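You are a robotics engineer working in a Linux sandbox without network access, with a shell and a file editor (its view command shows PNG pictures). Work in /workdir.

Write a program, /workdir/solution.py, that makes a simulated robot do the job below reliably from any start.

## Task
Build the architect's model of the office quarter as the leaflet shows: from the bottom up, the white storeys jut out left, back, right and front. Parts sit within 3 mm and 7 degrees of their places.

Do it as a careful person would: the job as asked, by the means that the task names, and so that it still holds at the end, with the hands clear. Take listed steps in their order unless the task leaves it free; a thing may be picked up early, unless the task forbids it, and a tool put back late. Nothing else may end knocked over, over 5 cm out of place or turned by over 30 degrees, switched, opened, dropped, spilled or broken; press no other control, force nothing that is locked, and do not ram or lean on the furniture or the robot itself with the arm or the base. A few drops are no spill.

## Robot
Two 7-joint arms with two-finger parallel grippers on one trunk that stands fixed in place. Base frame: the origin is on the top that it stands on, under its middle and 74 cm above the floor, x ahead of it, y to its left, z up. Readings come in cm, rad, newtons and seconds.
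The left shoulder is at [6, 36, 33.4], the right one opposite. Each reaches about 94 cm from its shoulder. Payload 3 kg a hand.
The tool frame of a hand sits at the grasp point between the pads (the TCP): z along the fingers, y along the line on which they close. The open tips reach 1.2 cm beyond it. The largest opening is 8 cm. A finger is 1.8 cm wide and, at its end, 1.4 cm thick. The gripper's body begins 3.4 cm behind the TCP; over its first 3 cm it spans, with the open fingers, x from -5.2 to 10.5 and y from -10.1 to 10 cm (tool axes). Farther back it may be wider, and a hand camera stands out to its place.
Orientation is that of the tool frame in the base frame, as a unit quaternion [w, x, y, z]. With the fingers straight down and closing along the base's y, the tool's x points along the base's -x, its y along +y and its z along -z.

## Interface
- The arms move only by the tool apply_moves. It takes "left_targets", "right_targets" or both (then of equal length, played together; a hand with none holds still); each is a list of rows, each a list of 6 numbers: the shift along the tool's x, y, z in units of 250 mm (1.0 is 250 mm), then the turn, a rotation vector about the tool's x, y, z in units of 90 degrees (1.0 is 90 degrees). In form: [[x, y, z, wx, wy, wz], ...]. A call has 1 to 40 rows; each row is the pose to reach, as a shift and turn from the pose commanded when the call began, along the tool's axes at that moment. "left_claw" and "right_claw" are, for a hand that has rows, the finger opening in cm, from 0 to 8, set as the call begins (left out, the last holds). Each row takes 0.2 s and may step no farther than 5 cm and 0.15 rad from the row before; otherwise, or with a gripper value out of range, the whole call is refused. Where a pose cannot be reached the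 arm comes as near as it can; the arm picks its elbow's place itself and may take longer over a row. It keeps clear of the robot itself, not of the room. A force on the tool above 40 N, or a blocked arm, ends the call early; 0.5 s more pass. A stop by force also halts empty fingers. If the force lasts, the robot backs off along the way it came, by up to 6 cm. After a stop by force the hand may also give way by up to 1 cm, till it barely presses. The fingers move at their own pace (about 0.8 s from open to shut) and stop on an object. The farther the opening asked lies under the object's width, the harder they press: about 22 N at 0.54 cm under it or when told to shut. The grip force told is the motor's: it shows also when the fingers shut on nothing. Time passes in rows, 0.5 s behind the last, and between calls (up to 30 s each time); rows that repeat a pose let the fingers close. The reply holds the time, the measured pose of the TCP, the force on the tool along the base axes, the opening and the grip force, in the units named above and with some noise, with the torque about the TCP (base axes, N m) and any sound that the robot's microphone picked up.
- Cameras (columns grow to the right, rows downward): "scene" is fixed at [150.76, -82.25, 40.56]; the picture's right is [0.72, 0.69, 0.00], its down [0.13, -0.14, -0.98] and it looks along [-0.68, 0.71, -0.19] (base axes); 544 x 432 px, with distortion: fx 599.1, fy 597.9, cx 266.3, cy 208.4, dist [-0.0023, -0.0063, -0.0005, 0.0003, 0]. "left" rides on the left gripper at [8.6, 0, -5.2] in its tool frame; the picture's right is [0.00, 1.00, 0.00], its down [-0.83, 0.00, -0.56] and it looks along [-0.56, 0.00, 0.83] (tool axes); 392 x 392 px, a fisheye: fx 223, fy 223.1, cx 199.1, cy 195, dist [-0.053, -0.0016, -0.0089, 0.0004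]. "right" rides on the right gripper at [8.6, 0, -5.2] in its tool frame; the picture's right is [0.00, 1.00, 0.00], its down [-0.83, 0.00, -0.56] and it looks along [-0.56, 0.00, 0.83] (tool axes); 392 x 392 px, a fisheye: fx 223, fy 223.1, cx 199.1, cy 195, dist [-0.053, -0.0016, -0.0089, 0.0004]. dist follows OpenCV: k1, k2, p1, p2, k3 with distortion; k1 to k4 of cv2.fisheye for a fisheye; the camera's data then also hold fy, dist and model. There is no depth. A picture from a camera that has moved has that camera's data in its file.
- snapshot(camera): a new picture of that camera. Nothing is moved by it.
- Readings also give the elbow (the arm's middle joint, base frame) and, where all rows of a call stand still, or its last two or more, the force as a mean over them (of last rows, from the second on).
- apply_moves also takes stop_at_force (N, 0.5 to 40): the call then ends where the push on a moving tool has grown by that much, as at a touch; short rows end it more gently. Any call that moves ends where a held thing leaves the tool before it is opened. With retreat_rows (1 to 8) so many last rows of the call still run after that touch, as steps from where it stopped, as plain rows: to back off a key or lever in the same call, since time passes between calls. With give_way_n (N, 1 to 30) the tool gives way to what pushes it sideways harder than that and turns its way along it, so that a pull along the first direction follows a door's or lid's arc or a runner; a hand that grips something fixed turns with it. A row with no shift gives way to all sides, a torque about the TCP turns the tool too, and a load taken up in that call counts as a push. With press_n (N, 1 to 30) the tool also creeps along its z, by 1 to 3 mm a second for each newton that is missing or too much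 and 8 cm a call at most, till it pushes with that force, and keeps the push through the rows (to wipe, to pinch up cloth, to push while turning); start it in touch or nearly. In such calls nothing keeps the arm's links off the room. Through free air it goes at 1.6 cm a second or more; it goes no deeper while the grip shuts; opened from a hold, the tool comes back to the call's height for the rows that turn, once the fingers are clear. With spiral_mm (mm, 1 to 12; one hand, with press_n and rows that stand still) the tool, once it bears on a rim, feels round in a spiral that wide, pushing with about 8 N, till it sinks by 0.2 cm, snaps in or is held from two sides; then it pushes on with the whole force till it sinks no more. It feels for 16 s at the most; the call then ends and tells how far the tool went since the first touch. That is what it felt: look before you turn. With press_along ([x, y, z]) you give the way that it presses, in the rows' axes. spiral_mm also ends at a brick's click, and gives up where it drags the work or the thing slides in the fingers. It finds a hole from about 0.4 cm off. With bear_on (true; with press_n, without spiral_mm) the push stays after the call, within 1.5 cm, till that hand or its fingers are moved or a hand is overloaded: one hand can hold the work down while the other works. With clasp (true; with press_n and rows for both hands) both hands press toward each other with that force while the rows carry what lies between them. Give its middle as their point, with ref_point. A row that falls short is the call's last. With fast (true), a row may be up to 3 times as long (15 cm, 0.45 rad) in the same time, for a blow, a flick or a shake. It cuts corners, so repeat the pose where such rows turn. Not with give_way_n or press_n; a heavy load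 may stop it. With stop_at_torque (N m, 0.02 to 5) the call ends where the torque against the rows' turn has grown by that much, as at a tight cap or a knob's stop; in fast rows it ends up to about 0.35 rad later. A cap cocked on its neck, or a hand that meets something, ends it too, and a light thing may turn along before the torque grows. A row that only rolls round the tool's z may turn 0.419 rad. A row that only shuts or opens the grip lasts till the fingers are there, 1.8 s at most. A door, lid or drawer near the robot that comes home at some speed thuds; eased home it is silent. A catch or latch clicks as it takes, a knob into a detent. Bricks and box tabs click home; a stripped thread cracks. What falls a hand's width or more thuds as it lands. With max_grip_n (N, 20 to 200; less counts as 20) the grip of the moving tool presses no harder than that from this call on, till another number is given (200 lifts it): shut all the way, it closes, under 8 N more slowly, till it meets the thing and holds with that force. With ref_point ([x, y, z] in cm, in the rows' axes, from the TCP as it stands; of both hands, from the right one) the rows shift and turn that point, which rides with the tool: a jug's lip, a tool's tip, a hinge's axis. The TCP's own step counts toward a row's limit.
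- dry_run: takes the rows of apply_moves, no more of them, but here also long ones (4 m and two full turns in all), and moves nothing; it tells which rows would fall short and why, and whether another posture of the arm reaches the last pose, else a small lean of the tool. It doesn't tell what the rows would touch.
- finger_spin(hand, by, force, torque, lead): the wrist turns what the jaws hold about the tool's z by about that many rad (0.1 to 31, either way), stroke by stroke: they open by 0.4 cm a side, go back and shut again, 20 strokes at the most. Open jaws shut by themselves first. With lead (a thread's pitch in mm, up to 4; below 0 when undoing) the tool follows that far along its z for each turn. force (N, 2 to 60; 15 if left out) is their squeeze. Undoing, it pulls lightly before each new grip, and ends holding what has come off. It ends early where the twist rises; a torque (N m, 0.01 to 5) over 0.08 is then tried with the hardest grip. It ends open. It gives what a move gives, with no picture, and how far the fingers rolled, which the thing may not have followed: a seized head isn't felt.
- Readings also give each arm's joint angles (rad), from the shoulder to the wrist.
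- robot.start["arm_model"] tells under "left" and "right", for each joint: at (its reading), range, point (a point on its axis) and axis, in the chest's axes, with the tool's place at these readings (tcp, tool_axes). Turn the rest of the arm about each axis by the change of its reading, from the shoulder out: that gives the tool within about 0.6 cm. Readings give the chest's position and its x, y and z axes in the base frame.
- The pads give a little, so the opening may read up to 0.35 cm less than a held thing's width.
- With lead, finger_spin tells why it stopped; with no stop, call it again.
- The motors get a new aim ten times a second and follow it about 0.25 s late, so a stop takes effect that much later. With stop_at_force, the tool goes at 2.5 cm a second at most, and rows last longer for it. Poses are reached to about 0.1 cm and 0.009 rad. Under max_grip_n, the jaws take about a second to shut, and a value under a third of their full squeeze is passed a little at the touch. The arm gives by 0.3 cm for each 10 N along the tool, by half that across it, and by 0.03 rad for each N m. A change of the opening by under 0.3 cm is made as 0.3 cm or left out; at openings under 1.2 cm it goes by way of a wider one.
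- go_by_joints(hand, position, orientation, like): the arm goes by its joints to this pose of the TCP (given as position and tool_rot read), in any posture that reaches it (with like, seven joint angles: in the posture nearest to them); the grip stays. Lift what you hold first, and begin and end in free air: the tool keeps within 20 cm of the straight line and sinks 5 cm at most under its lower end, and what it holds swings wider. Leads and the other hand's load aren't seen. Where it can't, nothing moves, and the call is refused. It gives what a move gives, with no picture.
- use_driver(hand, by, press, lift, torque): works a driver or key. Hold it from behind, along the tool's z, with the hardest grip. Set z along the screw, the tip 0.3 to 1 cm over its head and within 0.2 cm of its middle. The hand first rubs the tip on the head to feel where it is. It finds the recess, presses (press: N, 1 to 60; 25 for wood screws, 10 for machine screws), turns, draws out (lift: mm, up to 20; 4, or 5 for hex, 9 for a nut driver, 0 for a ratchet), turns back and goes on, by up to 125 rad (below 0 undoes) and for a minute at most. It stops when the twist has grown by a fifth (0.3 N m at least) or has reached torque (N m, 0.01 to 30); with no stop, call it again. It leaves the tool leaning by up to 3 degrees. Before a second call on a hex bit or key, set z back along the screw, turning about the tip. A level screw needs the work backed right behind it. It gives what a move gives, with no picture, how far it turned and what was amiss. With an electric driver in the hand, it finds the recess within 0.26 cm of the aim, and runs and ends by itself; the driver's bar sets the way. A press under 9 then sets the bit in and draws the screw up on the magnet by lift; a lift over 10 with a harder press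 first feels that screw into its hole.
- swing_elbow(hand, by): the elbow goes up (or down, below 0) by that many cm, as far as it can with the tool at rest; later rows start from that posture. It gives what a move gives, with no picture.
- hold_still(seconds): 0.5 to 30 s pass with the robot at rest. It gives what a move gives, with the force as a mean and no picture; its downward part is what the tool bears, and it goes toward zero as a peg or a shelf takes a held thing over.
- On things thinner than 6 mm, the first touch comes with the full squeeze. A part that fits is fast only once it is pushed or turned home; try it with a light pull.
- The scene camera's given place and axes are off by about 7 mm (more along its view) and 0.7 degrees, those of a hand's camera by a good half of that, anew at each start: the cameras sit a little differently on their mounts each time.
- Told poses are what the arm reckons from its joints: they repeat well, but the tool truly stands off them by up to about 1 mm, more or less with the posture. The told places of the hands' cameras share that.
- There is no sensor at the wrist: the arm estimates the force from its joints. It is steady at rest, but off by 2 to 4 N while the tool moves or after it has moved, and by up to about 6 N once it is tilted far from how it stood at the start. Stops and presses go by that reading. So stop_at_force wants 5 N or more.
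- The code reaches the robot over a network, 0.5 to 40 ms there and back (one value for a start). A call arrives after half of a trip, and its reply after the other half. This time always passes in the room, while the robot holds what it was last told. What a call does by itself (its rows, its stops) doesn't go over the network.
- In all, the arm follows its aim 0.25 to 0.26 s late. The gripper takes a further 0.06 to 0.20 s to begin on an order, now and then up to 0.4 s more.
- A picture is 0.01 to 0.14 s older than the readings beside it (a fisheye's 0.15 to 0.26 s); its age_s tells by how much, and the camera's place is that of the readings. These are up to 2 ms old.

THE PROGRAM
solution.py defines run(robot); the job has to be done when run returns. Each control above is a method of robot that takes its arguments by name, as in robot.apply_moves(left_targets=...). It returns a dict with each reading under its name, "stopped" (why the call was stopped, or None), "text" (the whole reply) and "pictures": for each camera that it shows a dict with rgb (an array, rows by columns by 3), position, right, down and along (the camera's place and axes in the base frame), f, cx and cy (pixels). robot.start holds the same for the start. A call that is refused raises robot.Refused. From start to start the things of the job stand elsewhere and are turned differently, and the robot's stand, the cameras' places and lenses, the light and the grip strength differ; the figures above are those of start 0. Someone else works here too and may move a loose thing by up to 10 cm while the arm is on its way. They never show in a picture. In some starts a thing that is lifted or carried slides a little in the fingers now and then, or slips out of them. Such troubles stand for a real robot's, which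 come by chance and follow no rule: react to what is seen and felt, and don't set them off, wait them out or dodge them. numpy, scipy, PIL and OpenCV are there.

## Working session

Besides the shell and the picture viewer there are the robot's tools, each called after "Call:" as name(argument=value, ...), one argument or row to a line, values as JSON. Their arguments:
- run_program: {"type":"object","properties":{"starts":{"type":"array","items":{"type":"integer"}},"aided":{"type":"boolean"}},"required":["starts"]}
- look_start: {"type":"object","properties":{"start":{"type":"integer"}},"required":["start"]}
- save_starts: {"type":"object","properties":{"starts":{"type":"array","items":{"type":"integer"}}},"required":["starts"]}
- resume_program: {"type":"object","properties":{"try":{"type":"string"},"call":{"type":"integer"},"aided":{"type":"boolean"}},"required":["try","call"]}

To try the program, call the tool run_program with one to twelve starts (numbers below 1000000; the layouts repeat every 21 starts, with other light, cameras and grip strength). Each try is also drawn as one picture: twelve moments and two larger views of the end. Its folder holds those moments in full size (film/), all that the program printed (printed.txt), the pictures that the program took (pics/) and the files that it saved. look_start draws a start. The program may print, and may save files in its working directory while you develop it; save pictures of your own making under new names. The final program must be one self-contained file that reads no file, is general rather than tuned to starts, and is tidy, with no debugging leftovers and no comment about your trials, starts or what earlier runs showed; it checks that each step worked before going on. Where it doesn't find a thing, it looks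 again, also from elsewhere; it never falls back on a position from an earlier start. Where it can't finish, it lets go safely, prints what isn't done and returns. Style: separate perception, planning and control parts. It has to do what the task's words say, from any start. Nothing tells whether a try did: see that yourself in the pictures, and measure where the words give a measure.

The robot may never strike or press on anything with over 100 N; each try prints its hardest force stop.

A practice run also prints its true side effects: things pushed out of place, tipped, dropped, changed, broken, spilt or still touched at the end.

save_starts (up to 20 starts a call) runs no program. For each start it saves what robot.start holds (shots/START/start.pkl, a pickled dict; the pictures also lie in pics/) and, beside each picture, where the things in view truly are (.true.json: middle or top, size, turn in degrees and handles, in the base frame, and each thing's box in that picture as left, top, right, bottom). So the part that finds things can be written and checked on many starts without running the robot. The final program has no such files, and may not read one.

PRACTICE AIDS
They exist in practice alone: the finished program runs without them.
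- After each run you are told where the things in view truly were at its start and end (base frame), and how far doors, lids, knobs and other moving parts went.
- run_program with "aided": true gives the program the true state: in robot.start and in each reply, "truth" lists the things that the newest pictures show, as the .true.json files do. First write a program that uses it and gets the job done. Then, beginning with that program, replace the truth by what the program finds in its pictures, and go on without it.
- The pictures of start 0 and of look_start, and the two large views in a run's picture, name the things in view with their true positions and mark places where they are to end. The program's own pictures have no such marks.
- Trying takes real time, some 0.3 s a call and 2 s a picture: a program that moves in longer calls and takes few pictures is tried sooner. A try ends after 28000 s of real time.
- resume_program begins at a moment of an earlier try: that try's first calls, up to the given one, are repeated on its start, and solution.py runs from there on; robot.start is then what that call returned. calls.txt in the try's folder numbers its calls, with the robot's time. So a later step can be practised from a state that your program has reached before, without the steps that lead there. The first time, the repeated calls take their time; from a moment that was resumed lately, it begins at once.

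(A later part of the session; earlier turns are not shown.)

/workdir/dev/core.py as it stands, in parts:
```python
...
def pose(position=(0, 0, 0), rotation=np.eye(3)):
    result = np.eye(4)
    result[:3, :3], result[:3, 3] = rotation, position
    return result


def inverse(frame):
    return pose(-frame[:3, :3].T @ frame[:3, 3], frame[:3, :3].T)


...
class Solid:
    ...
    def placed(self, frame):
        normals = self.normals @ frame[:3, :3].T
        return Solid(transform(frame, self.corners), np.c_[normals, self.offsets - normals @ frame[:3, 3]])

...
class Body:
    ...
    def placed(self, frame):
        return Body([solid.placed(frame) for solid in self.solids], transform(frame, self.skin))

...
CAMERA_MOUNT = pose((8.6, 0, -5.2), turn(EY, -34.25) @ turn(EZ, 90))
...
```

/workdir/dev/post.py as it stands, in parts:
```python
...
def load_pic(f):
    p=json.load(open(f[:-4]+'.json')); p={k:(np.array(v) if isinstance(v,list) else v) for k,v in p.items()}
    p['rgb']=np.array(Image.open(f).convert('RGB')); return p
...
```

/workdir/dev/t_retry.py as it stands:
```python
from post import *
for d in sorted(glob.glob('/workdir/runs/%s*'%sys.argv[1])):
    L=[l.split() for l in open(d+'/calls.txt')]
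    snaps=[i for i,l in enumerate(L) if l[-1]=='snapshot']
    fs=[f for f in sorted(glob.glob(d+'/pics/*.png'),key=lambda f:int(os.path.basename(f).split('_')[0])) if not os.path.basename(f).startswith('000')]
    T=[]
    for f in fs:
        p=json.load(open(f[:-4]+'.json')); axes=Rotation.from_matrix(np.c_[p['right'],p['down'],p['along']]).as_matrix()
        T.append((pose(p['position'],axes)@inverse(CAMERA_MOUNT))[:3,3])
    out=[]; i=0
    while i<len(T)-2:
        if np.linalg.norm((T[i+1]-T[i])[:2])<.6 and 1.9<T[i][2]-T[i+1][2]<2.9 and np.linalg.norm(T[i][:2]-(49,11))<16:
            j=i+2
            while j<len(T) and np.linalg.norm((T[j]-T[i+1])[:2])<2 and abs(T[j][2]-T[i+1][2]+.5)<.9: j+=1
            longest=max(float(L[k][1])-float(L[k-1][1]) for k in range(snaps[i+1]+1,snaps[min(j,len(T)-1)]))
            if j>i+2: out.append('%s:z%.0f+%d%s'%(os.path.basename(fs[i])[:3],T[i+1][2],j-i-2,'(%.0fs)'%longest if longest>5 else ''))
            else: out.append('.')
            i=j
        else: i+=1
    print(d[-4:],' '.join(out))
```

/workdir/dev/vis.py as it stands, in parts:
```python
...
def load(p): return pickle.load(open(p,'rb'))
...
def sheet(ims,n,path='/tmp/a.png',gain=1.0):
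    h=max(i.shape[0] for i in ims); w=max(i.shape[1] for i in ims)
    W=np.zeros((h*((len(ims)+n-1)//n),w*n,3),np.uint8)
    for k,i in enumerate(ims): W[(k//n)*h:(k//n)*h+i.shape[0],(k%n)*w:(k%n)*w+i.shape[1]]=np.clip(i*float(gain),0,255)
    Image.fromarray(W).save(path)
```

Call:
run_program(
  starts=[1028,1029,1030,1031,1032,1033,1034,1035,1036,1037],
)

```text
start 1028: the program ran to its end; ended at 995 s after 489 calls; force stops 0; side effects: none; picture: runs/022_start1028/film.png
truly, at the start (base frame, cm): site plinth middle [49.2, 9.1, 2.2], turned 89.0 degrees; lobby block middle [69.7, -9.9, 2.3], turned 20.0 degrees; jutting storey middle [65.0, -22.5, 2.5], turned 89.0 degrees; jutting storey middle [57.0, -22.4, 2.5], turned -91.0 degrees; jutting storey middle [56.7, -7.7, 2.5], turned -177.0 degrees; jutting storey middle [48.7, -22.1, 2.5], turned 92.0 degrees; roof garden middle [48.4, -10.9, 2.1], turned 81.0 degrees; tower top middle [38.6, -20.2, 2.1], turned 174.0 degrees; spire middle [62.5, 20.5, 3.7], turned 88.0 degrees; wing floor middle [66.8, 44.4, 2.3], turned -50.0 degrees; wing floor middle [58.2, 39.4, 2.3], turned 85.0 degrees; solar roof middle [49.9, 39.6, 1.7], turned 94.0 degrees; round hall middle [65.7, 28.2, 2.4], turned 89.0 degrees; dome middle [54.4, 26.0, 2.4], turned -122.0 degrees; footbridge middle [38.2, 31.9, 2.2], turned -126.0 degrees; model tree middle [57.4, -29.1, 2.5], turned 126.0 degrees
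truly, at the end (base frame, cm): site plinth middle [49.2, 9.1, 2.2], turned 89.0 degrees; lobby block middle [45.6, 3.2, 4.2], turned 89.0 degrees; jutting storey middle [45.6, 4.5, 11.3], turned 89.0 degrees; jutting storey middle [45.6, 1.9, 6.5], turned -91.0 degrees; jutting storey middle [46.9, 3.2, 13.6], turned -1.0 degrees; jutting storey middle [44.3, 3.2, 8.9], turned 179.0 degrees; roof garden middle [45.6, 3.2, 15.6], turned -1.0 degrees; tower top middle [45.7, 3.2, 17.3], turned -91.0 degrees; spire middle [45.7, 3.2, 20.4], turned 63.0 degrees; wing floor middle [43.4, 16.0, 6.1], turned -91.0 degrees; wing floor middle [43.4, 16.0, 4.1], turned -91.0 degrees; solar roof middle [43.4, 16.0, 7.5], turned -91.0 degrees; round hall middle [55.0, 16.7, 4.2], turned 72.0 degrees; dome middle [54.9, 16.8, 6.4], turned -52.0 degrees; footbridge middle [54.2, 9.0, 3.3], turned 89.0 degrees; model tree middle [49.0, 16.1, 4.1], turned -153.0 degrees
storey jutting right: the storey slipped out of the fingers.
The model is built.

start 1029: the program ran to its end; ended at 1191 s after 599 calls; force stops 0; side effects: none; picture: runs/022_start1029/film.png
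truly, at the start (base frame, cm): site plinth middle [49.0, 12.8, 2.2], turned 90.0 degrees; lobby block middle [65.9, -5.8, 2.4], turned 25.0 degrees; jutting storey middle [65.5, -18.4, 2.5], turned 90.0 degrees; jutting storey middle [57.3, -16.1, 2.5], turned -7.0 degrees; jutting storey middle [57.0, -7.1, 2.5], turned 90.0 degrees; jutting storey middle [49.2, -18.4, 2.5], turned 93.0 degrees; roof garden middle [48.7, -7.2, 2.1], turned 82.0 degrees; tower top middle [36.8, -15.0, 1.9], turned -68.0 degrees; spire middle [69.9, 3.8, 2.8], turned -36.0 degrees; wing floor middle [67.2, 45.2, 2.3], turned -16.0 degrees; wing floor middle [57.0, 47.2, 2.3], turned 115.0 degrees; solar roof middle [49.0, 43.3, 1.7], turned 95.0 degrees; round hall middle [65.8, 33.5, 2.4], turned 160.0 degrees; dome middle [57.1, 30.5, 2.4], turned 161.0 degrees; footbridge middle [42.2, 39.7, 2.6], turned 76.0 degrees; model tree middle [55.5, -24.6, 2.5], turned -163.0 degrees
truly, at the end (base frame, cm): site plinth middle [49.0, 12.8, 2.2], turned 90.0 degrees; lobby block middle [45.6, 6.8, 4.2], turned 90.0 degrees; jutting storey middle [45.6, 8.1, 11.3], turned 90.0 degrees; jutting storey middle [45.6, 5.5, 6.5], turned -90.0 degrees; jutting storey middle [44.3, 6.8, 8.9], turned -180.0 degrees; jutting storey middle [46.9, 6.8, 13.6], turned 0.0 degrees; roof garden middle [45.6, 6.8, 15.6], turned 90.0 degrees; tower top middle [45.6, 6.8, 17.3], turned -1.0 degrees; spire middle [45.6, 6.8, 20.4], turned -47.0 degrees; wing floor middle [43.1, 19.6, 6.1], turned -90.0 degrees; wing floor middle [43.1, 19.6, 4.1], turned 90.0 degrees; solar roof middle [43.3, 30.3, 1.7], turned -10.0 degrees; round hall middle [54.6, 20.5, 4.2], turned 144.0 degrees; dome middle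 [54.5, 20.6, 6.4], turned 119.0 degrees; footbridge middle [54.0, 12.8, 3.3], turned -90.0 degrees; model tree middle [48.6, 19.8, 4.1], turned -3.0 degrees
solar roof: the solar roof slipped out of the fingers.
Not done: solar roof.

start 1030: the program ran to its end; ended at 1136 s after 559 calls; force stops 0; side effects: none; picture: runs/022_start1030/film.png
truly, at the start (base frame, cm): site plinth middle [49.0, 12.8, 2.2], turned 90.0 degrees; lobby block middle [64.4, -4.2, 2.4], turned 91.0 degrees; jutting storey middle [67.1, -18.4, 2.5], turned -136.0 degrees; jutting storey middle [57.5, -18.5, 2.5], turned -90.0 degrees; jutting storey middle [57.0, -7.1, 2.5], turned 90.0 degrees; jutting storey middle [48.7, -16.5, 2.5], turned -158.0 degrees; roof garden middle [47.0, -8.3, 2.1], turned -107.0 degrees; tower top middle [33.6, -15.7, 1.2], turned 158.0 degrees; spire middle [60.9, 4.8, 3.7], turned 81.0 degrees; wing floor middle [65.7, 45.8, 2.3], turned -99.0 degrees; wing floor middle [57.3, 43.3, 2.3], turned 86.0 degrees; solar roof middle [48.1, 47.5, 1.7], turned 63.0 degrees; round hall middle [65.0, 32.3, 2.4], turned 90.0 degrees; dome middle [70.9, 10.3, 2.1], turned -72.0 degrees; footbridge middle [40.9, 31.6, 2.6], turned 33.0 degrees; model tree middle [61.6, 8.5, 2.1], turned 133.0 degrees
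truly, at the end (base frame, cm): site plinth middle [49.0, 12.8, 2.2], turned 90.0 degrees; lobby block middle [45.5, 6.9, 4.2], turned 90.0 degrees; jutting storey middle [45.6, 5.6, 6.5], turned -90.0 degrees; jutting storey middle [46.9, 6.9, 13.6], turned 0.0 degrees; jutting storey middle [44.3, 6.9, 8.9], turned 180.0 degrees; jutting storey middle [45.6, 8.2, 11.3], turned 90.0 degrees; roof garden middle [45.6, 6.8, 15.6], turned -90.0 degrees; tower top middle [45.6, 6.9, 17.3], turned -180.0 degrees; spire middle [45.6, 6.9, 20.4], turned -45.0 degrees; wing floor middle [43.1, 19.6, 6.1], turned 90.0 degrees; wing floor middle [43.1, 19.6, 4.1], turned -90.0 degrees; solar roof middle [43.1, 19.6, 7.5], turned -90.0 degrees; round hall middle [54.5, 20.6, 4.2], turned 64.0 degrees; dome middle [54.5, 20.6, 6.4], turned 145.0 degrees; footbridge middle [54.0, 12.8, 3.3], turned -90.0 degrees; model tree middle [56.4, 7.0, 4.1], turned 149.0 degrees
solar roof: the solar roof slipped out of the fingers.
tree 3: the tree slipped out of the fingers.
The model is built.

start 1031: the program ran to its end; ended at 1130 s after 571 calls; force stops 0; side effects: none; picture: runs/022_start1031/film.png
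truly, at the start (base frame, cm): site plinth middle [48.7, 13.2, 2.2], turned 91.0 degrees; lobby block middle [65.4, -6.5, 2.4], turned 96.0 degrees; jutting storey middle [65.8, -17.7, 2.5], turned 91.0 degrees; jutting storey middle [57.8, -17.9, 2.5], turned -89.0 degrees; jutting storey middle [57.1, -6.5, 2.5], turned 91.0 degrees; jutting storey middle [49.5, -18.0, 2.5], turned 94.0 degrees; roof garden middle [48.8, -6.8, 2.1], turned 83.0 degrees; tower top middle [40.2, -9.1, 2.1], turned 62.0 degrees; spire middle [60.8, 15.9, 3.7], turned -178.0 degrees; wing floor middle [69.0, 50.8, 2.1], turned 84.0 degrees; wing floor middle [56.4, 43.9, 2.3], turned 87.0 degrees; solar roof middle [48.1, 43.7, 1.7], turned 96.0 degrees; round hall middle [68.1, 34.1, 2.4], turned -91.0 degrees; dome middle [54.3, 30.3, 2.4], turned -38.0 degrees; footbridge middle [38.8, 40.2, 2.6], turned 128.0 degrees; model tree middle [62.2, 2.8, 2.3], turned -77.0 degrees
truly, at the end (base frame, cm): site plinth middle [48.6, 13.1, 2.2], turned 90.0 degrees; lobby block middle [45.1, 7.1, 4.2], turned -180.0 degrees; jutting storey middle [46.5, 7.1, 13.6], turned 0.0 degrees; jutting storey middle [45.2, 5.8, 6.5], turned -90.0 degrees; jutting storey middle [43.9, 7.1, 8.9], turned -180.0 degrees; jutting storey middle [45.2, 8.4, 11.3], turned 90.0 degrees; roof garden middle [45.2, 7.1, 15.6], turned 0.0 degrees; tower top middle [45.2, 7.1, 17.3], turned 90.0 degrees; spire middle [45.3, 7.1, 20.4], turned 162.0 degrees; wing floor middle [42.6, 19.8, 6.1], turned -90.0 degrees; wing floor middle [42.6, 19.8, 4.1], turned -90.0 degrees; solar roof middle [42.6, 19.8, 7.5], turned -90.0 degrees; round hall middle [54.1, 20.9, 4.2], turned -122.0 degrees; dome middle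 [54.1, 20.9, 6.4], turned -13.0 degrees; footbridge middle [53.6, 13.1, 3.3], turned 90.0 degrees; model tree middle [56.0, 7.3, 4.1], turned 30.0 degrees
tree 2: the fingers did not close on the tree.
tree 2: it leans in its hole.
The model is built.

start 1032: the program ran to its end; ended at 1183 s after 601 calls; force stops 0; side effects: none; picture: runs/022_start1032/film.png
truly, at the start (base frame, cm): site plinth middle [49.4, 12.7, 2.2], turned 90.0 degrees; lobby block middle [65.8, -7.2, 2.4], turned 95.0 degrees; jutting storey middle [66.0, -18.4, 2.5], turned 90.0 degrees; jutting storey middle [58.0, -18.5, 2.5], turned -90.0 degrees; jutting storey middle [57.5, -7.1, 2.5], turned 90.0 degrees; jutting storey middle [49.8, -18.5, 2.5], turned 93.0 degrees; roof garden middle [49.9, -5.3, 2.1], turned -17.0 degrees; tower top middle [39.7, -4.5, 2.1], turned -157.0 degrees; spire middle [68.4, 22.2, 3.7], turned 168.0 degrees; wing floor middle [60.0, 47.9, 2.3], turned -58.0 degrees; wing floor middle [52.9, 37.0, 2.3], turned 4.0 degrees; solar roof middle [49.5, 49.9, 1.6], turned -77.0 degrees; round hall middle [65.2, 32.3, 2.4], turned 90.0 degrees; dome middle [57.4, 29.8, 2.4], turned 102.0 degrees; footbridge middle [39.3, 41.6, 2.6], turned 98.0 degrees; model tree middle [64.6, -1.1, 2.0], turned 54.0 degrees
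truly, at the end (base frame, cm): site plinth middle [49.4, 12.7, 2.2], turned 90.0 degrees; lobby block middle [46.0, 6.8, 4.2], turned -180.0 degrees; jutting storey middle [46.0, 8.1, 11.3], turned 90.0 degrees; jutting storey middle [46.0, 5.5, 6.5], turned -90.0 degrees; jutting storey middle [47.3, 6.7, 13.6], turned 1.0 degrees; jutting storey middle [44.6, 6.8, 8.9], turned -180.0 degrees; roof garden middle [46.0, 6.7, 15.6], turned 0.0 degrees; tower top middle [46.1, 6.7, 17.3], turned 0.0 degrees; spire middle [46.1, 6.6, 20.4], turned 143.0 degrees; wing floor middle [43.4, 19.5, 4.1], turned -90.0 degrees; wing floor middle [43.5, 19.5, 6.1], turned -90.0 degrees; solar roof middle [43.5, 19.5, 7.5], turned 90.0 degrees; round hall middle [54.9, 20.6, 4.2], turned 25.0 degrees; dome middle [54.9, 20.5, 6.4], turned 129.0 degrees; footbridge middle [54.4, 12.7, 3.3], turned -90.0 degrees; model tree middle [56.8, 7.0, 4.1], turned 30.0 degrees
tree 3: it leans in its hole.
tree 3: it leans in its hole.
The model is built.

start 1033: the program ran to its end; ended at 1369 s after 643 calls; force stops 0; side effects: none; picture: runs/022_start1033/film.png
truly, at the start (base frame, cm): site plinth middle [47.5, 16.1, 2.2], turned 89.0 degrees; lobby block middle [66.4, -3.1, 2.4], turned 174.0 degrees; jutting storey middle [63.4, -15.4, 2.5], turned 89.0 degrees; jutting storey middle [55.4, -15.4, 2.5], turned -91.0 degrees; jutting storey middle [55.1, -4.0, 2.5], turned 89.0 degrees; jutting storey middle [47.1, -15.1, 2.5], turned 92.0 degrees; roof garden middle [47.3, -6.6, 2.1], turned 0.0 degrees; tower top middle [40.1, -12.1, 2.1], turned 60.0 degrees; spire middle [67.1, 13.3, 3.7], turned -156.0 degrees; wing floor middle [65.1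, 44.0, 2.3], turned 177.0 degrees; wing floor middle [56.3, 46.4, 2.3], turned 85.0 degrees; solar roof middle [47.4, 45.1, 1.7], turned 45.0 degrees; round hall middle [63.8, 35.3, 2.4], turned 89.0 degrees; dome middle [55.3, 35.4, 2.4], turned 89.0 degrees; footbridge middle [38.0, 36.7, 2.2], turned -6.0 degrees; model tree middle [67.1, 8.2, 2.0], turned 169.0 degrees
truly, at the end (base frame, cm): site plinth middle [47.5, 16.0, 2.2], turned 89.0 degrees; lobby block middle [43.9, 10.2, 4.2], turned 179.0 degrees; jutting storey middle [42.6, 10.2, 8.9], turned 179.0 degrees; jutting storey middle [43.9, 8.9, 6.5], turned -91.0 degrees; jutting storey middle [45.2, 10.1, 13.6], turned -1.0 degrees; jutting storey middle [43.9, 11.5, 11.3], turned 88.0 degrees; roof garden middle [43.9, 10.1, 15.6], turned -1.0 degrees; tower top middle [43.9, 10.1, 17.3], turned 89.0 degrees; spire middle [43.9, 10.1, 20.4], turned 177.0 degrees; wing floor middle [41.7, 22.9, 4.1], turned 89.0 degrees; wing floor middle [41.7, 22.9, 6.1], turned -91.0 degrees; solar roof middle [41.7, 22.9, 7.5], turned -91.0 degrees; round hall middle [53.2, 23.7, 4.2], turned -138.0 degrees; dome middle [53.2, 23.7, 6.4], turned 79.0 degrees; footbridge middle [52.4, 15.9, 3.3], turned -91.0 degrees; model tree middle [54.8, 10.1, 4.1], turned -31.0 degrees
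round hall: the round hall slipped out of the fingers.
tree 4: the tree slipped out of the fingers.
The model is built.

start 1034: the program ran to its end; ended at 979 s after 499 calls; force stops 0; side effects: none; picture: runs/022_start1034/film.png
truly, at the start (base frame, cm): site plinth middle [48.4, 12.1, 2.2], turned 89.0 degrees; lobby block middle [69.8, 4.7, 2.1], turned 94.0 degrees; jutting storey middle [64.9, -17.0, 2.5], turned -81.0 degrees; jutting storey middle [56.3, -19.1, 2.5], turned 118.0 degrees; jutting storey middle [56.2, -7.9, 2.5], turned 89.0 degrees; jutting storey middle [48.3, -19.1, 2.5], turned 92.0 degrees; roof garden middle [47.9, -7.9, 2.1], turned 81.0 degrees; tower top middle [41.0, -20.0, 2.1], turned -90.0 degrees; spire middle [69.6, 22.1, 2.8], turned -43.0 degrees; wing floor middle [65.2, 42.4, 2.3], turned 92.0 degrees; wing floor middle [57.5, 50.1, 2.1], turned 78.0 degrees; solar roof middle [48.7, 42.6, 1.7], turned 94.0 degrees; round hall middle [67.2, 28.2, 2.4], turned -103.0 degrees; dome middle [50.3, 33.7, 2.4], turned 9.0 degrees; footbridge middle [40.3, 35.0, 2.6], turned 50.0 degrees; model tree middle [67.4, -1.9, 2.0], turned 102.0 degrees
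truly, at the end (base frame, cm): site plinth middle [48.4, 12.1, 2.2], turned 89.0 degrees; lobby block middle [44.8, 6.2, 4.2], turned -1.0 degrees; jutting storey middle [44.8, 4.9, 6.5], turned -91.0 degrees; jutting storey middle [44.9, 7.5, 11.3], turned 89.0 degrees; jutting storey middle [43.6, 6.2, 8.9], turned 179.0 degrees; jutting storey middle [46.1, 6.2, 13.6], turned -1.0 degrees; roof garden middle [44.8, 6.2, 15.6], turned 0.0 degrees; tower top middle [44.8, 6.1, 17.3], turned 0.0 degrees; spire middle [44.8, 6.1, 20.4], turned -67.0 degrees; wing floor middle [42.5, 18.9, 4.1], turned 89.0 degrees; wing floor middle [42.5, 18.9, 6.1], turned -91.0 degrees; solar roof middle [42.5, 18.9, 7.5], turned -91.0 degrees; round hall middle [54.0, 19.8, 4.2], turned -44.0 degrees; dome middle [54.0, 19.8, 6.4], turned -1.0 degrees; footbridge middle [53.4, 12.0, 3.3], turned -91.0 degrees; model tree middle [55.7, 6.2, 4.1], turned -121.0 degrees
The model is built.

start 1035: the program ran to its end; ended at 1137 s after 571 calls; force stops 0; side effects: none; picture: runs/022_start1035/film.png
truly, at the start (base frame, cm): site plinth middle [49.0, 12.8, 2.2], turned 90.0 degrees; lobby block middle [67.9, -10.4, 2.4], turned -3.0 degrees; jutting storey middle [65.5, -18.4, 2.5], turned 90.0 degrees; jutting storey middle [57.5, -18.5, 2.5], turned -90.0 degrees; jutting storey middle [57.0, -7.1, 2.5], turned 90.0 degrees; jutting storey middle [49.2, -18.4, 2.5], turned 93.0 degrees; roof garden middle [48.7, -7.2, 2.1], turned 82.0 degrees; tower top middle [42.5, -8.0, 2.1], turned -78.0 degrees; spire middle [63.2, 13.6, 3.7], turned 176.0 degrees; wing floor middle [66.9, 50.1, 2.2], turned 138.0 degrees; wing floor middle [56.6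, 44.6, 2.3], turned 100.0 degrees; solar roof middle [49.0, 43.3, 1.7], turned 95.0 degrees; round hall middle [70.9, 36.7, 2.0], turned -145.0 degrees; dome middle [56.5, 32.3, 2.4], turned 90.0 degrees; footbridge middle [42.0, 42.0, 2.6], turned -63.0 degrees; model tree middle [70.4, 17.8, 2.5], turned 82.0 degrees
truly, at the end (base frame, cm): site plinth middle [46.4, 14.3, 2.2], turned 91.0 degrees; lobby block middle [43.1, 8.3, 4.2], turned 1.0 degrees; jutting storey middle [44.4, 8.3, 13.6], turned 1.0 degrees; jutting storey middle [43.1, 7.0, 6.5], turned -89.0 degrees; jutting storey middle [41.9, 8.3, 8.9], turned -179.0 degrees; jutting storey middle [43.1, 9.6, 11.3], turned 91.0 degrees; roof garden middle [43.1, 8.3, 15.6], turned -178.0 degrees; tower top middle [43.1, 8.3, 17.3], turned -88.0 degrees; spire middle [43.1, 8.3, 20.4], turned 110.0 degrees; wing floor middle [40.3, 20.9, 6.1], turned 91.0 degrees; wing floor middle [40.3, 21.0, 4.1], turned 91.0 degrees; solar roof middle [40.3, 21.0, 7.5], turned -89.0 degrees; round hall middle [51.8, 22.2, 4.2], turned -174.0 degrees; dome middle [51.8, 22.2, 6.4], turned 73.0 degrees; footbridge middle [51.4, 14.4, 3.3], turned -89.0 degrees; model tree middle [54.0, 4.5, 4.1], turned 62.0 degrees
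tree 1: it leans in its hole.
The model is built.

start 1036: the program ran to its end; ended at 1120 s after 547 calls; force stops 0; side effects: none; picture: runs/022_start1036/film.png
truly, at the start (base frame, cm): site plinth middle [49.0, 12.8, 2.2], turned 90.0 degrees; lobby block middle [65.3, -7.2, 2.4], turned 95.0 degrees; jutting storey middle [65.5, -18.4, 2.5], turned 90.0 degrees; jutting storey middle [57.5, -18.5, 2.5], turned -90.0 degrees; jutting storey middle [57.0, -7.1, 2.5], turned 90.0 degrees; jutting storey middle [48.9, -22.2, 2.5], turned -124.0 degrees; roof garden middle [47.6, -12.7, 2.1], turned 133.0 degrees; tower top middle [33.7, -14.7, 1.2], turned 12.0 degrees; spire middle [71.9, 7.3, 0.6], turned -103.0 degrees; wing floor middle [65.5, 43.3, 2.3], turned 93.0 degrees; wing floor middle [57.3, 43.3, 2.3], turned 86.0 degrees; solar roof middle [48.0, 49.7, 1.7], turned -117.0 degrees; round hall middle [70.5, 25.5, 2.1], turned 120.0 degrees; dome middle [70.6, 12.7, 2.1], turned 174.0 degrees; footbridge middle [39.6, 35.7, 2.6], turned -18.0 degrees; model tree middle [68.0, 17.3, 2.3], turned 132.0 degrees
truly, at the end (base frame, cm): site plinth middle [49.0, 12.8, 2.2], turned 90.0 degrees; lobby block middle [45.6, 6.8, 4.2], turned 180.0 degrees; jutting storey middle [45.6, 8.2, 11.3], turned 90.0 degrees; jutting storey middle [46.9, 6.9, 13.6], turned 0.0 degrees; jutting storey middle [44.3, 6.9, 8.9], turned -180.0 degrees; jutting storey middle [45.6, 5.6, 6.5], turned -90.0 degrees; roof garden middle [45.6, 6.8, 15.6], turned 180.0 degrees; tower top middle [45.6, 6.8, 17.3], turned 0.0 degrees; spire middle [45.6, 6.8, 20.4], turned 30.0 degrees; wing floor middle [43.1, 19.6, 6.1], turned 90.0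 degrees; wing floor middle [43.1, 19.6, 4.1], turned -90.0 degrees; solar roof middle [43.1, 19.6, 7.5], turned 90.0 degrees; round hall middle [54.5, 20.6, 4.2], turned 122.0 degrees; dome middle [54.6, 20.6, 6.4], turned 88.0 degrees; footbridge middle [54.0, 12.8, 3.3], turned -90.0 degrees; model tree middle [56.4, 7.0, 4.1], turned 90.0 degrees
roof garden: the roof garden slipped out of the fingers.
The model is built.

start 1037: the program ran to its end; ended at 1260 s after 609 calls; force stops 0; side effects: none; picture: runs/022_start1037/film.png
truly, at the start (base frame, cm): site plinth middle [44.1, 18.5, 2.2], turned 91.0 degrees; lobby block middle [64.5, 3.9, 2.4], turned 168.0 degrees; jutting storey middle [61.1, -12.4, 2.5], turned 91.0 degrees; jutting storey middle [53.1, -12.7, 2.5], turned -89.0 degrees; jutting storey middle [52.5, -1.3, 2.5], turned 91.0 degrees; jutting storey middle [43.7, -15.2, 2.5], turned -10.0 degrees; roof garden middle [44.2, -1.5, 2.1], turned 83.0 degrees; tower top middle [35.0, -16.7, 2.1], turned 73.0 degrees; spire middle [60.6, 48.6, 3.7], turned 169.0 degrees; wing floor middle [58.3, 55.4, 2.3], turned -93.0 degrees; wing floor middle [51.9, 49.1, 2.3], turned 87.0 degrees; solar roof middle [43.6, 49.0, 1.7], turned 96.0 degrees; round hall middle [60.3, 43.1, 2.4], turned 33.0 degrees; dome middle [47.9, 38.0, 2.4], turned -2.0 degrees; footbridge middle [29.3, 37.0, 1.0], turned 89.0 degrees; model tree middle [57.0, 12.5, 2.1], turned 173.0 degrees
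truly, at the end (base frame, cm): site plinth middle [44.1, 18.3, 2.2], turned 91.0 degrees; lobby block middle [40.8, 12.2, 4.2], turned -89.0 degrees; jutting storey middle [40.8, 13.6, 11.3], turned 91.0 degrees; jutting storey middle [40.8, 11.0, 6.5], turned -89.0 degrees; jutting storey middle [39.5, 12.2, 8.9], turned -180.0 degrees; jutting storey middle [42.1, 12.3, 13.6], turned 1.0 degrees; roof garden middle [40.8, 12.2, 15.6], turned 91.0 degrees; tower top middle [40.9, 12.2, 17.3], turned -89.0 degrees; spire middle [40.9, 12.2, 20.4], turned 136.0 degrees; wing floor middle [38.1, 24.9, 6.1], turned -89.0 degrees; wing floor middle [38.1, 24.9, 4.1], turned 91.0 degrees; solar roof middle [38.1, 24.9, 7.5], turned -89.0 degrees; round hall middle [49.5, 26.1, 4.2], turned -58.0 degrees; dome middle [49.6, 26.2, 6.4], turned -44.0 degrees; footbridge middle [49.1, 18.4, 3.3], turned 91.0 degrees; model tree middle [51.6, 12.6, 4.1], turned -29.0 degrees
lower wing floor: the wing floor slipped out of the fingers.
round hall: the round hall slipped out of the fingers.
tree 3: the tree is not where it was.
The model is built.
```

```bash
cd /workdir
cd dev && python t_retry.py 022; cat > sh.py <<'E'
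"""sh.py RUN FROM TO [MAX]: contact sheet of a clean run's pictures."""
from post import *
d='/workdir/runs/'+sys.argv[1]
num=lambda f:int(os.path.basename(f).split('_')[0])
fs=[f for f in sorted(glob.glob(d+'/pics/*.png'),key=num) if int(sys.argv[2])<=num(f)<=int(sys.argv[3])]
ims=[]
for f in fs[:int(sys.argv[4]) if sys.argv[4:] else 12]:
    p=load_pic(f); im=p['rgb'].copy(); im=np.clip(im*(120/np.median(im[60:300,60:330])),0,255).astype(np.uint8)
    axes=Rotation.from_matrix(np.c_[p['right'],p['down'],p['along']]).as_matrix(); t=(pose(p['position'],axes)@inverse(CAMERA_MOUNT))[:3,3]
    cv2.putText(im,'%s %s'%(os.path.basename(f)[:-4],t.round(0)),(3,385),0,.5,(255,255,0)); ims.append(im)
vis.sheet(ims,4)
E
python - <<'E'
from post import *
d='/workdir/runs/022_start1029'
num=lambda f:int(os.path.basename(f).split('_')[0])
out=[]
for f in sorted(glob.glob(d+'/pics/*.png'),key=num):
    if 75<num(f)<340:
        p=json.load(open(f[:-4]+'.json')); axes=Rotation.from_matrix(np.c_[p['right'],p['down'],p['along']]).as_matrix(); t=(pose(p['position'],axes)@inverse(CAMERA_MOUNT))[:3,3]
        out.append('%s(%d,%d,%d)'%(os.path.basename(f)[:5],*t.round()))
print(' '.join(out))
E
```

```text
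1028 . . . . . . . . . . . . . . . . .
1029 . . . . . 358:z8+1 400:z8+1 . . . . . . . . .
1030 . . . . . . . . 438:z8+1 . . . . . . . .
1031 . . . . . . . . . . . . . . . . . .
1032 130:z6+2 . . . . . . . . . . . . . . . . .
1033 . . . . . . . . . . 553:z6+1 . . . . . . .
1034 . . . . . . . . . . . . . . . . . .
1035 . . . . . . . . . . . 479:z6+1 . . . . . . .
1036 . . . . . . . . 339:z8+1(7s) . . . . . . . . .
1037 . . . 284:z8+1(7s) . . . . . . . . . . .
076_l(38,-15,10) 078_l(35,-16,10) 083_r(38,-16,10) 087_l(73,17,12) 089_l(69,16,12) 092_l(74,15,12) 096_l(70,5,10) 098_l(69,3,10) 103_r(69,2,10) 107_l(57,47,10) 114_l(43,20,9) 116_l(43,20,7) 124_l(43,20,12) 126_l(67,45,9) 133_l(43,20,10) 135_l(43,20,8) 141_l(43,20,13) 144_l(49,46,10) 152_l(48,29,14) 154_l(42,30,15) 157_l(43,23,14) 159_l(49,28,14) 162_l(55,20,23) 165_l(43,20,23) 167_l(44,4,23) 170_r(56,6,23) 174_l(47,30,15) 176_l(43,32,15) 178_l(43,27,15) 180_l(49,30,14) 183_l(49,30,14) 185_l(43,32,15) 187_l(44,27,15) 189_l(49,30,14) 191_l(44,6,15) 196_l(58,6,15) 198_l(70,8,15) 200_l(71,22,15) 202_l(58,22,15) 204_l(44,22,15) 206_l(44,38,15) 208_l(58,38,15) 210_l(71,38,15) 214_r(71,-10,15) 216_r(58,-10,15) 218_r(44,-10,15) 220_r(44,-26,15) 222_r(58,-26,15) 224_r(71,-26,15) 228_l(47,30,15) 230_l(43,32,15) 232_l(44,27,15) 234_l(49,30,14) 236_l(44,13,15) 238_l(58,13,15) 240_l(71,13,15) 243_l(71,29,15) 245_l(58,29,15) 247_l(44,29,15) 249_l(44,45,15) 251_l(58,45,15) 253_l(71,45,15) 257_r(71,-5,15) 259_r(58,-3,15) 262_r(44,-3,15) 264_r(44,-19,15) 266_r(58,-19,15) 268_r(71,-19,15) 272_l(66,33,9) 278_l(55,21,8) 280_l(55,21,6) 285_l(55,21,11) 287_l(57,30,9) 294_l(55,21,11) 296_l(55,21,8) 301_l(55,21,13) 303_l(42,40,11) 311_l(54,13,9) 313_l(54,13,7) 319_l(54,13,11) 322_r(56,-25,11) 326_r(55,-25,7) 333_r(49,20,10) 335_r(49,20,8) 338_r(49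,20,5)
```

View /workdir/runs/022_start1029/film.png

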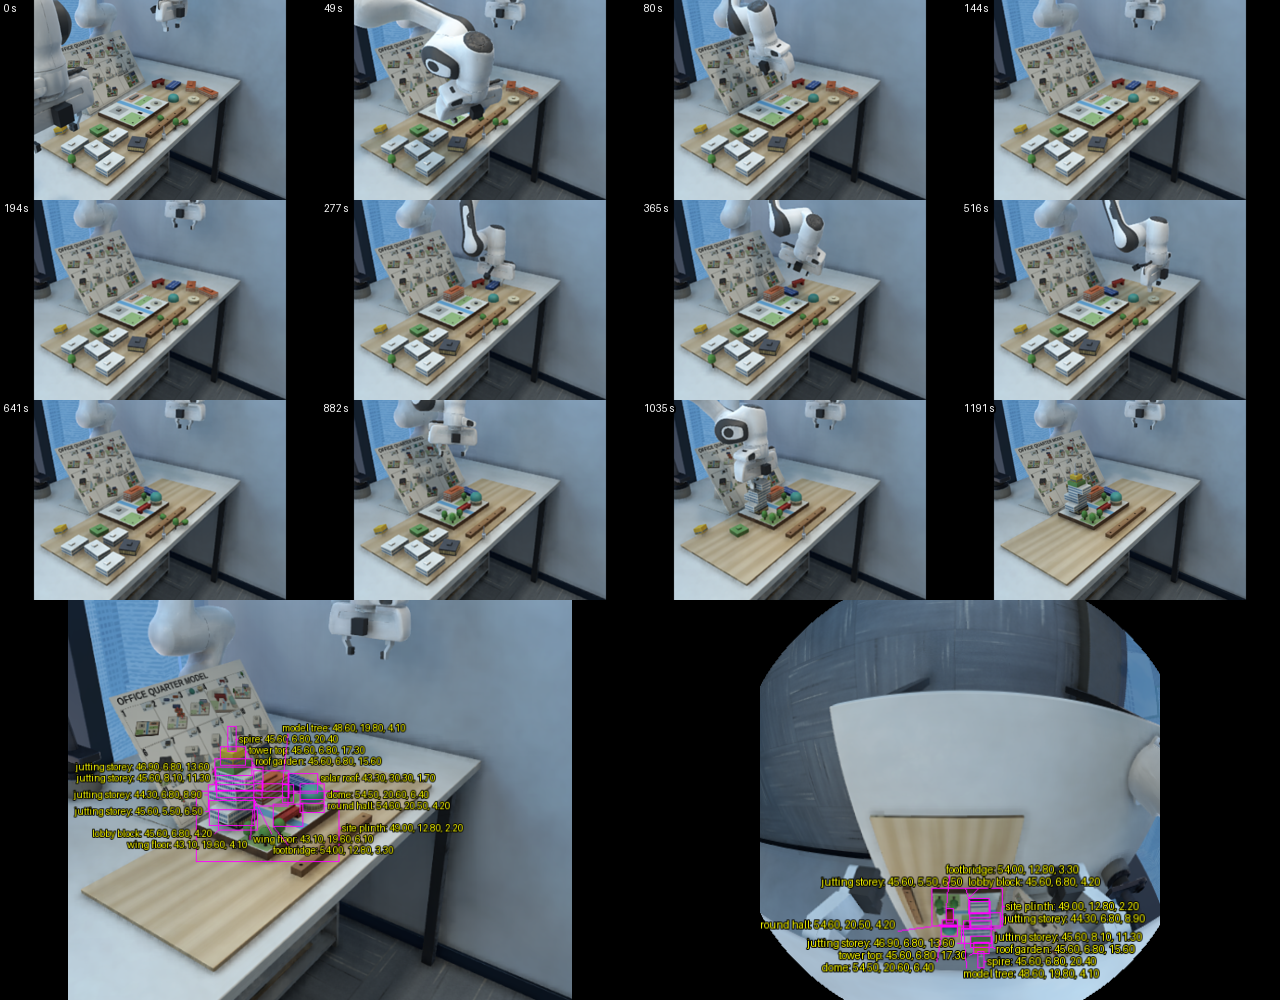

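```bash
cd /workdir/dev && python sh.py 022_start1029 144 176 8
```

```text
(no output)
```

View /tmp/a.png

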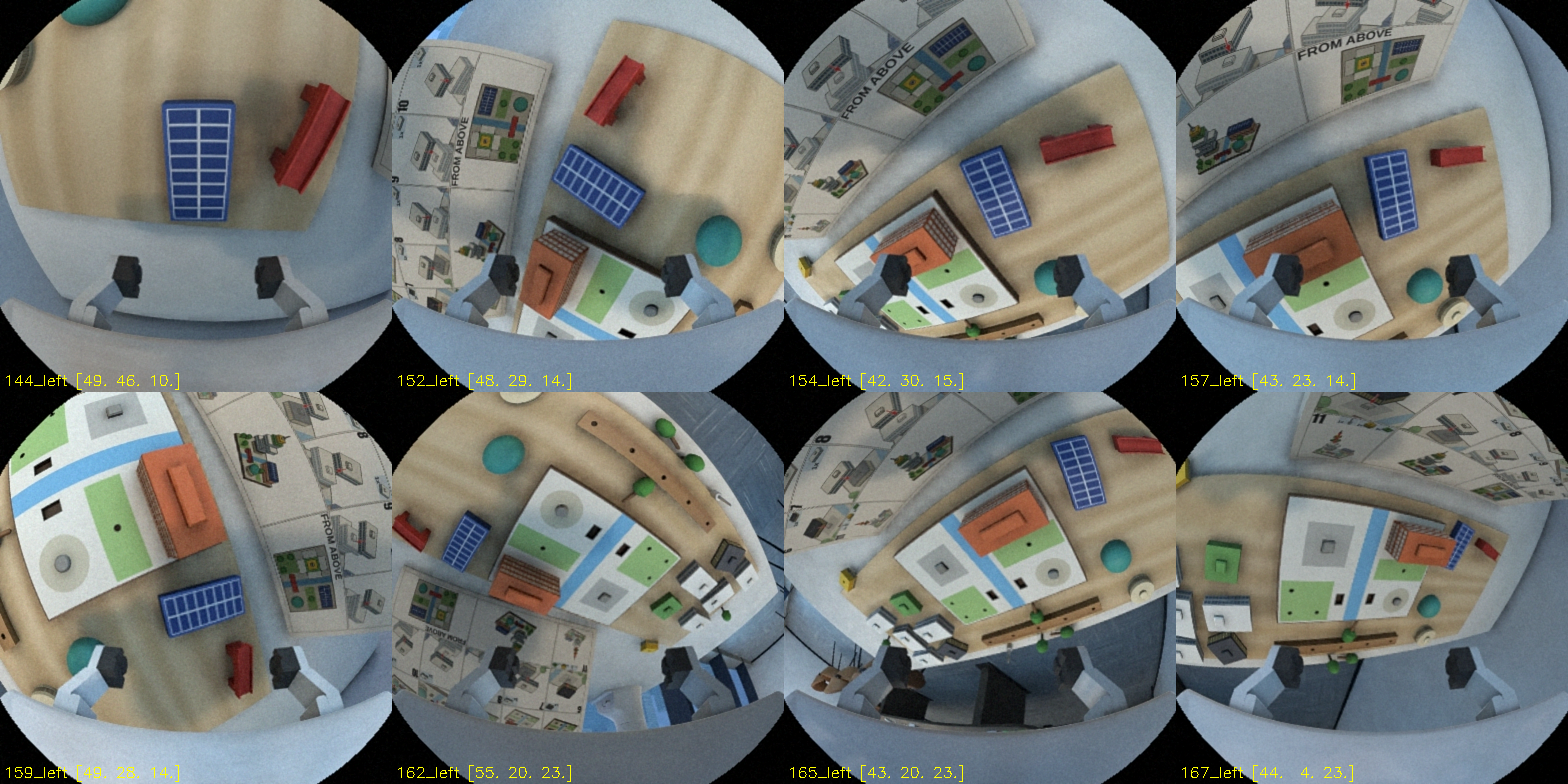

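```bash
cd /workdir && sed -n '/^class Planner/,$p' src/4_planning.py | sed -n '/def plan_\|def stances\|def picks\|def pick/,$p' | head -330
```

```text
    def stances(self, site, budget, target=None, firm=True):
        """The stances at a site within a budget, cheapest first; with a target, those that may suit that too."""
        result, sites = [], [site, target] if target else [site]
        for grasp in grasps(site.shape):
            spare = budget - grasp.cost
            if (grasp.firm or not firm) and sum(each.lean_costs(grasp).min() for each in sites) <= spare \
                    and grasp.fits and sum(each.open_costs(grasp).min() for each in sites) <= spare:
                result += [self.doubted(site.stance(arm, grasp)) for arm in self.arms]
        result = [stance._replace(cost=stance.cost + stance.grasp.cost) for stance in result]
        return sorted((stance for stance in result if stance.cost < np.inf), key=lambda stance: stance.cost)

    def meeting(self, thing, give, take):
        """The cost and the two stances for passing a part between the arms, or None."""
        obstacles = self.obstacles([thing])
        for cost, symmetry, opening, release in pairings(give.grasp, take.grasp)[:2]:
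            frames, costs = self.meeting_frames(give, symmetry @ take.grasp.hold)
            sides = [(give.arm, give.grasp.hold), (take.arm, symmetry @ take.grasp.hold)]
            for arm, hold in sides:
                tools = np.r_[frames @ hold, frames @ backed(hold, STAND_OFF)]
                costs += arm.strain(tools, obstacles).reshape(2, -1).max(0) / 2
            for index in np.argsort(costs)[:np.isfinite(costs).sum()]:
                tools = [frames[index] @ hold for _, hold in sides]
                if all(obstacles.gap(hand_body(4.0), tool) >= CRUISE_GAP + 0.4
                       and transform(tool, HAND_BACK.skin)[:, 2].min() > CRUISE_FLOOR for tool in tools):
                    return cost + costs[index], (give._replace(frame=frames[index], opening=release),
                                                 take._replace(frame=frames[index] @ symmetry, opening=opening))
        return None

    def meeting_frames(self, give, other_hold):
        """Poses of a part in the air, with their costs, at which the two hands that hold it form a V."""
        ours, theirs = give.grasp.hold[:3, 2], other_hold[:3, 2]
        up, aside = -unit(ours + theirs), unit(theirs - ours) * give.arm.outward
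        upright = np.array([np.cross(aside, up), aside, up])
        frames, costs = [], []
        for spot, height, yaw, lean in itertools.product(grid(self.world.board.centre * (1, 0, 0), (0, 12), 12),
                                                         (15, 21, 32), (-25, 0, 25), (0, 20)):
            rotation = turn(EZ, yaw) @ turn(EY, lean) @ upright
            frames.append(pose(spot + height * EZ - rotation @ give.grasp.hold[:3, 3], rotation))
            costs.append((height - 15) / 12 + 0.5 * (np.linalg.norm((spot - self.world.plinth.centre)[:2]) < 14))
        return np.array(frames), np.array(costs)

    def direct_plans(self, thing, picks, target, seats):
        drops = [self.doubted(target.stance(pick.arm, pick.grasp)) for pick in picks]
        return [Plan(pick.cost + drop.cost, thing, pick, None, drop, seats)
                for pick, drop in zip(picks, drops) if drop.cost < np.inf]

    def handover_plans(self, thing, picks, drops, budget):
        pairs = [(pick.cost + drop.cost + HANDOVER_COST, pick, drop)
                 for pick in picks for drop in drops if pick.arm is not drop.arm]
        plans = []
        for cost, pick, drop in sorted(pairs, key=lambda pair: pair[0])[:150]:
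            if cost > budget or len(plans) >= 4:
                break
            meeting = self.meeting(thing, pick, drop)
            if meeting:
                plans.append(Plan(cost + meeting[0], thing, pick, meeting[1], drop, True))
        return plans

    def plan_seating(self, index, things, ignored=(), held=None):
        """The cheapest plan that takes one of the things, or the one held in a stance, to a step's seat."""
        sites = [(thing, None if held else self.source(thing, ignored), self.seat(index, [thing, *ignored]))
                 for thing in things]
        best = None
        for budget in (0.7, 2, 4, 7, 11, 16):
            plans = []
            for thing, source, target in sites:
                picks = [held] if held else self.stances(source, budget, target)
                plans += self.direct_plans(thing, picks, target, True)
                if budget > HANDOVER_COST:
                    spare = (budget - HANDOVER_COST) / 2 + 1
                    picks = [held] if held else self.stances(source, spare)
                    plans += self.handover_plans(thing, picks, self.stances(target, spare), budget + 3)
            best = min(plans, key=lambda plan: plan.cost, default=None)
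            if best and best.cost <= 1.2 * budget + 1.8:
                break
        return best

    def plan_set_down(self, thing, held=None, shunned=(), least=LEAST_GAP):
        """The cheapest plan that takes a thing, or the one held in a stance, to a free spot."""
        target = self.free_spots(thing, shunned, least if held else LEAST_GAP, held and held.arm)
        source = None if held else self.source(thing, least=least)
        for budget in (3, 7, 12):
            picks = [held] if held else self.stances(source, budget, firm=False)
            picks = [pick for arm in self.arms for pick in [pick for pick in picks if pick.arm is arm][:4]]
            plans = self.direct_plans(thing, picks, target, False)
            if plans:
                return min(plans, key=lambda plan: plan.cost)
        return None

    def plan_straightening(self, index):
        """The cheapest stance at the crown of a leaning tree from which it can be set upright, or None."""
        thing = self.world.seated[index]
        site = Site(TREE, rolled_level(TREE, thing.frame) @ TREE.symmetries, self.obstacles([thing]), 80,
                    focus=thing.centre + 0.3 * EZ, rises=[0.3])
        righting = self.world.righting(index, thing.frame)
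        for stance in (stance for budget in (0.7, 2, 4, 7, 12)
                       for stance in self.stances(site, budget, firm=budget < 7)):
            tool, grasp = righting @ stance.frame @ stance.grasp.hold, stance.grasp
            by_crown = 4 * PEG_RADIUS < grasp.width and abs(grasp.hold[2, 1]) < 0.1
            if by_crown and approach(site.obstacles, tool, grasp.width)[1]:
                return stance
        return None

    def covering(self, thing):
        """The loose parts that a thing would meet on its way straight up."""
        def gap(other, lift):
            return other.body.gap(thing.shape.body, raised(thing.frame, lift))

        return [other for other in self.world.loose
                if other is not thing and min(gap(other, lift) for lift in LIFTS) < min(gap(other, 0), 0) - 0.2]

    def on_seat(self, index):
        """The loose parts that lie on or over a step's seat."""
        body, aim = STEPS[index].shape.body, self.world.aim(index)
        return [thing for thing in self.world.loose
                if min(thing.body.gap(body, raised(aim, lift)) for lift in (0, 1.5, 3)) < 0.2]

    def uppermost(self, things):
        """The things and all that lies on them, from the top down."""
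        pile = list(dict.fromkeys(things))
        for thing in pile:
            pile += [other for other in self.covering(thing) if other not in pile]
        return sorted(pile, key=lambda thing: -thing.centre[2])

    def crowd_round(self, index, things):
        """The loose parts that keep the hand from the best way to do a step, and the points where they do."""
        wish = self.plan_seating(index, things, self.world.loose)
        if wish is None:
            return [], []
        stances = wish.pick, wish.drop
        return [other for other in self.world.loose if other is not wish.thing and any(
            approach(other.body, stance.frame @ stance.grasp.hold, stance.grasp.width)[0] > 2 for stance in stances)
        ], [stance.frame[:3, 3] for stance in stances]

    def detours(self, index, free, covers, desperate):
        """Plans, or None for each that fails, that make a step easier by moving a part to a free spot."""
        for thing in covers:
            yield self.plan_set_down(thing)
        for thing in free:
            yield None if thing.moves else self.plan_set_down(thing)
        crowd, points = self.crowd_round(index, free)
        for thing in sorted(crowd, key=lambda thing: thing.moves):
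            yield None if thing.moves > 1 else self.plan_set_down(thing, shunned=points)
        for least, thing in itertools.product((0.0, -0.2), covers + free + crowd) if desperate else ():
            yield self.plan_set_down(thing, shunned=[thing.centre], least=least)

    def plan_rescue(self, thing):
        """A plan that takes a part away if the growing model would shut it in; else None."""
        world = self.world
        if world.plinth.body.distances(thing.centre[None], 12)[0] >= 12:
            return None
        last = max(index for index, step in enumerate(STEPS) if step.shape is thing.shape)
        model = [STEPS[index].shape.body.placed(world.place(index)) for index in range(last)]
        site = self.source(thing, world.loose, foreseen=model)
        for stance in (stance for budget in (0.5, 3, 7, 10) for stance in self.stances(site, budget, firm=False)):
            if approach(Body.joined([UNSEEN, *model]), stance.frame @ stance.grasp.hold, stance.grasp.width, 0.5)[1]:
                return None
        return self.plan_set_down(thing)

    def plan_step(self, index):
        """The next thing to carry for a step: its part, or first a part to a spot where it is not in the way."""
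        on_seat = self.on_seat(index)
        covers = {thing: [other for other in on_seat if other is not thing] + self.covering(thing)
                  for thing in self.world.loose if thing.shape is STEPS[index].shape}
        free = [thing for thing in covers if not covers[thing]]
        plan = self.plan_seating(index, free)
        if plan and plan.cost < DETOUR_COST:
            return plan
        pile = self.uppermost(itertools.chain(*covers.values()) if covers else on_seat)
        return next(filter(None, self.detours(index, free, pile, plan is None)), plan)
```

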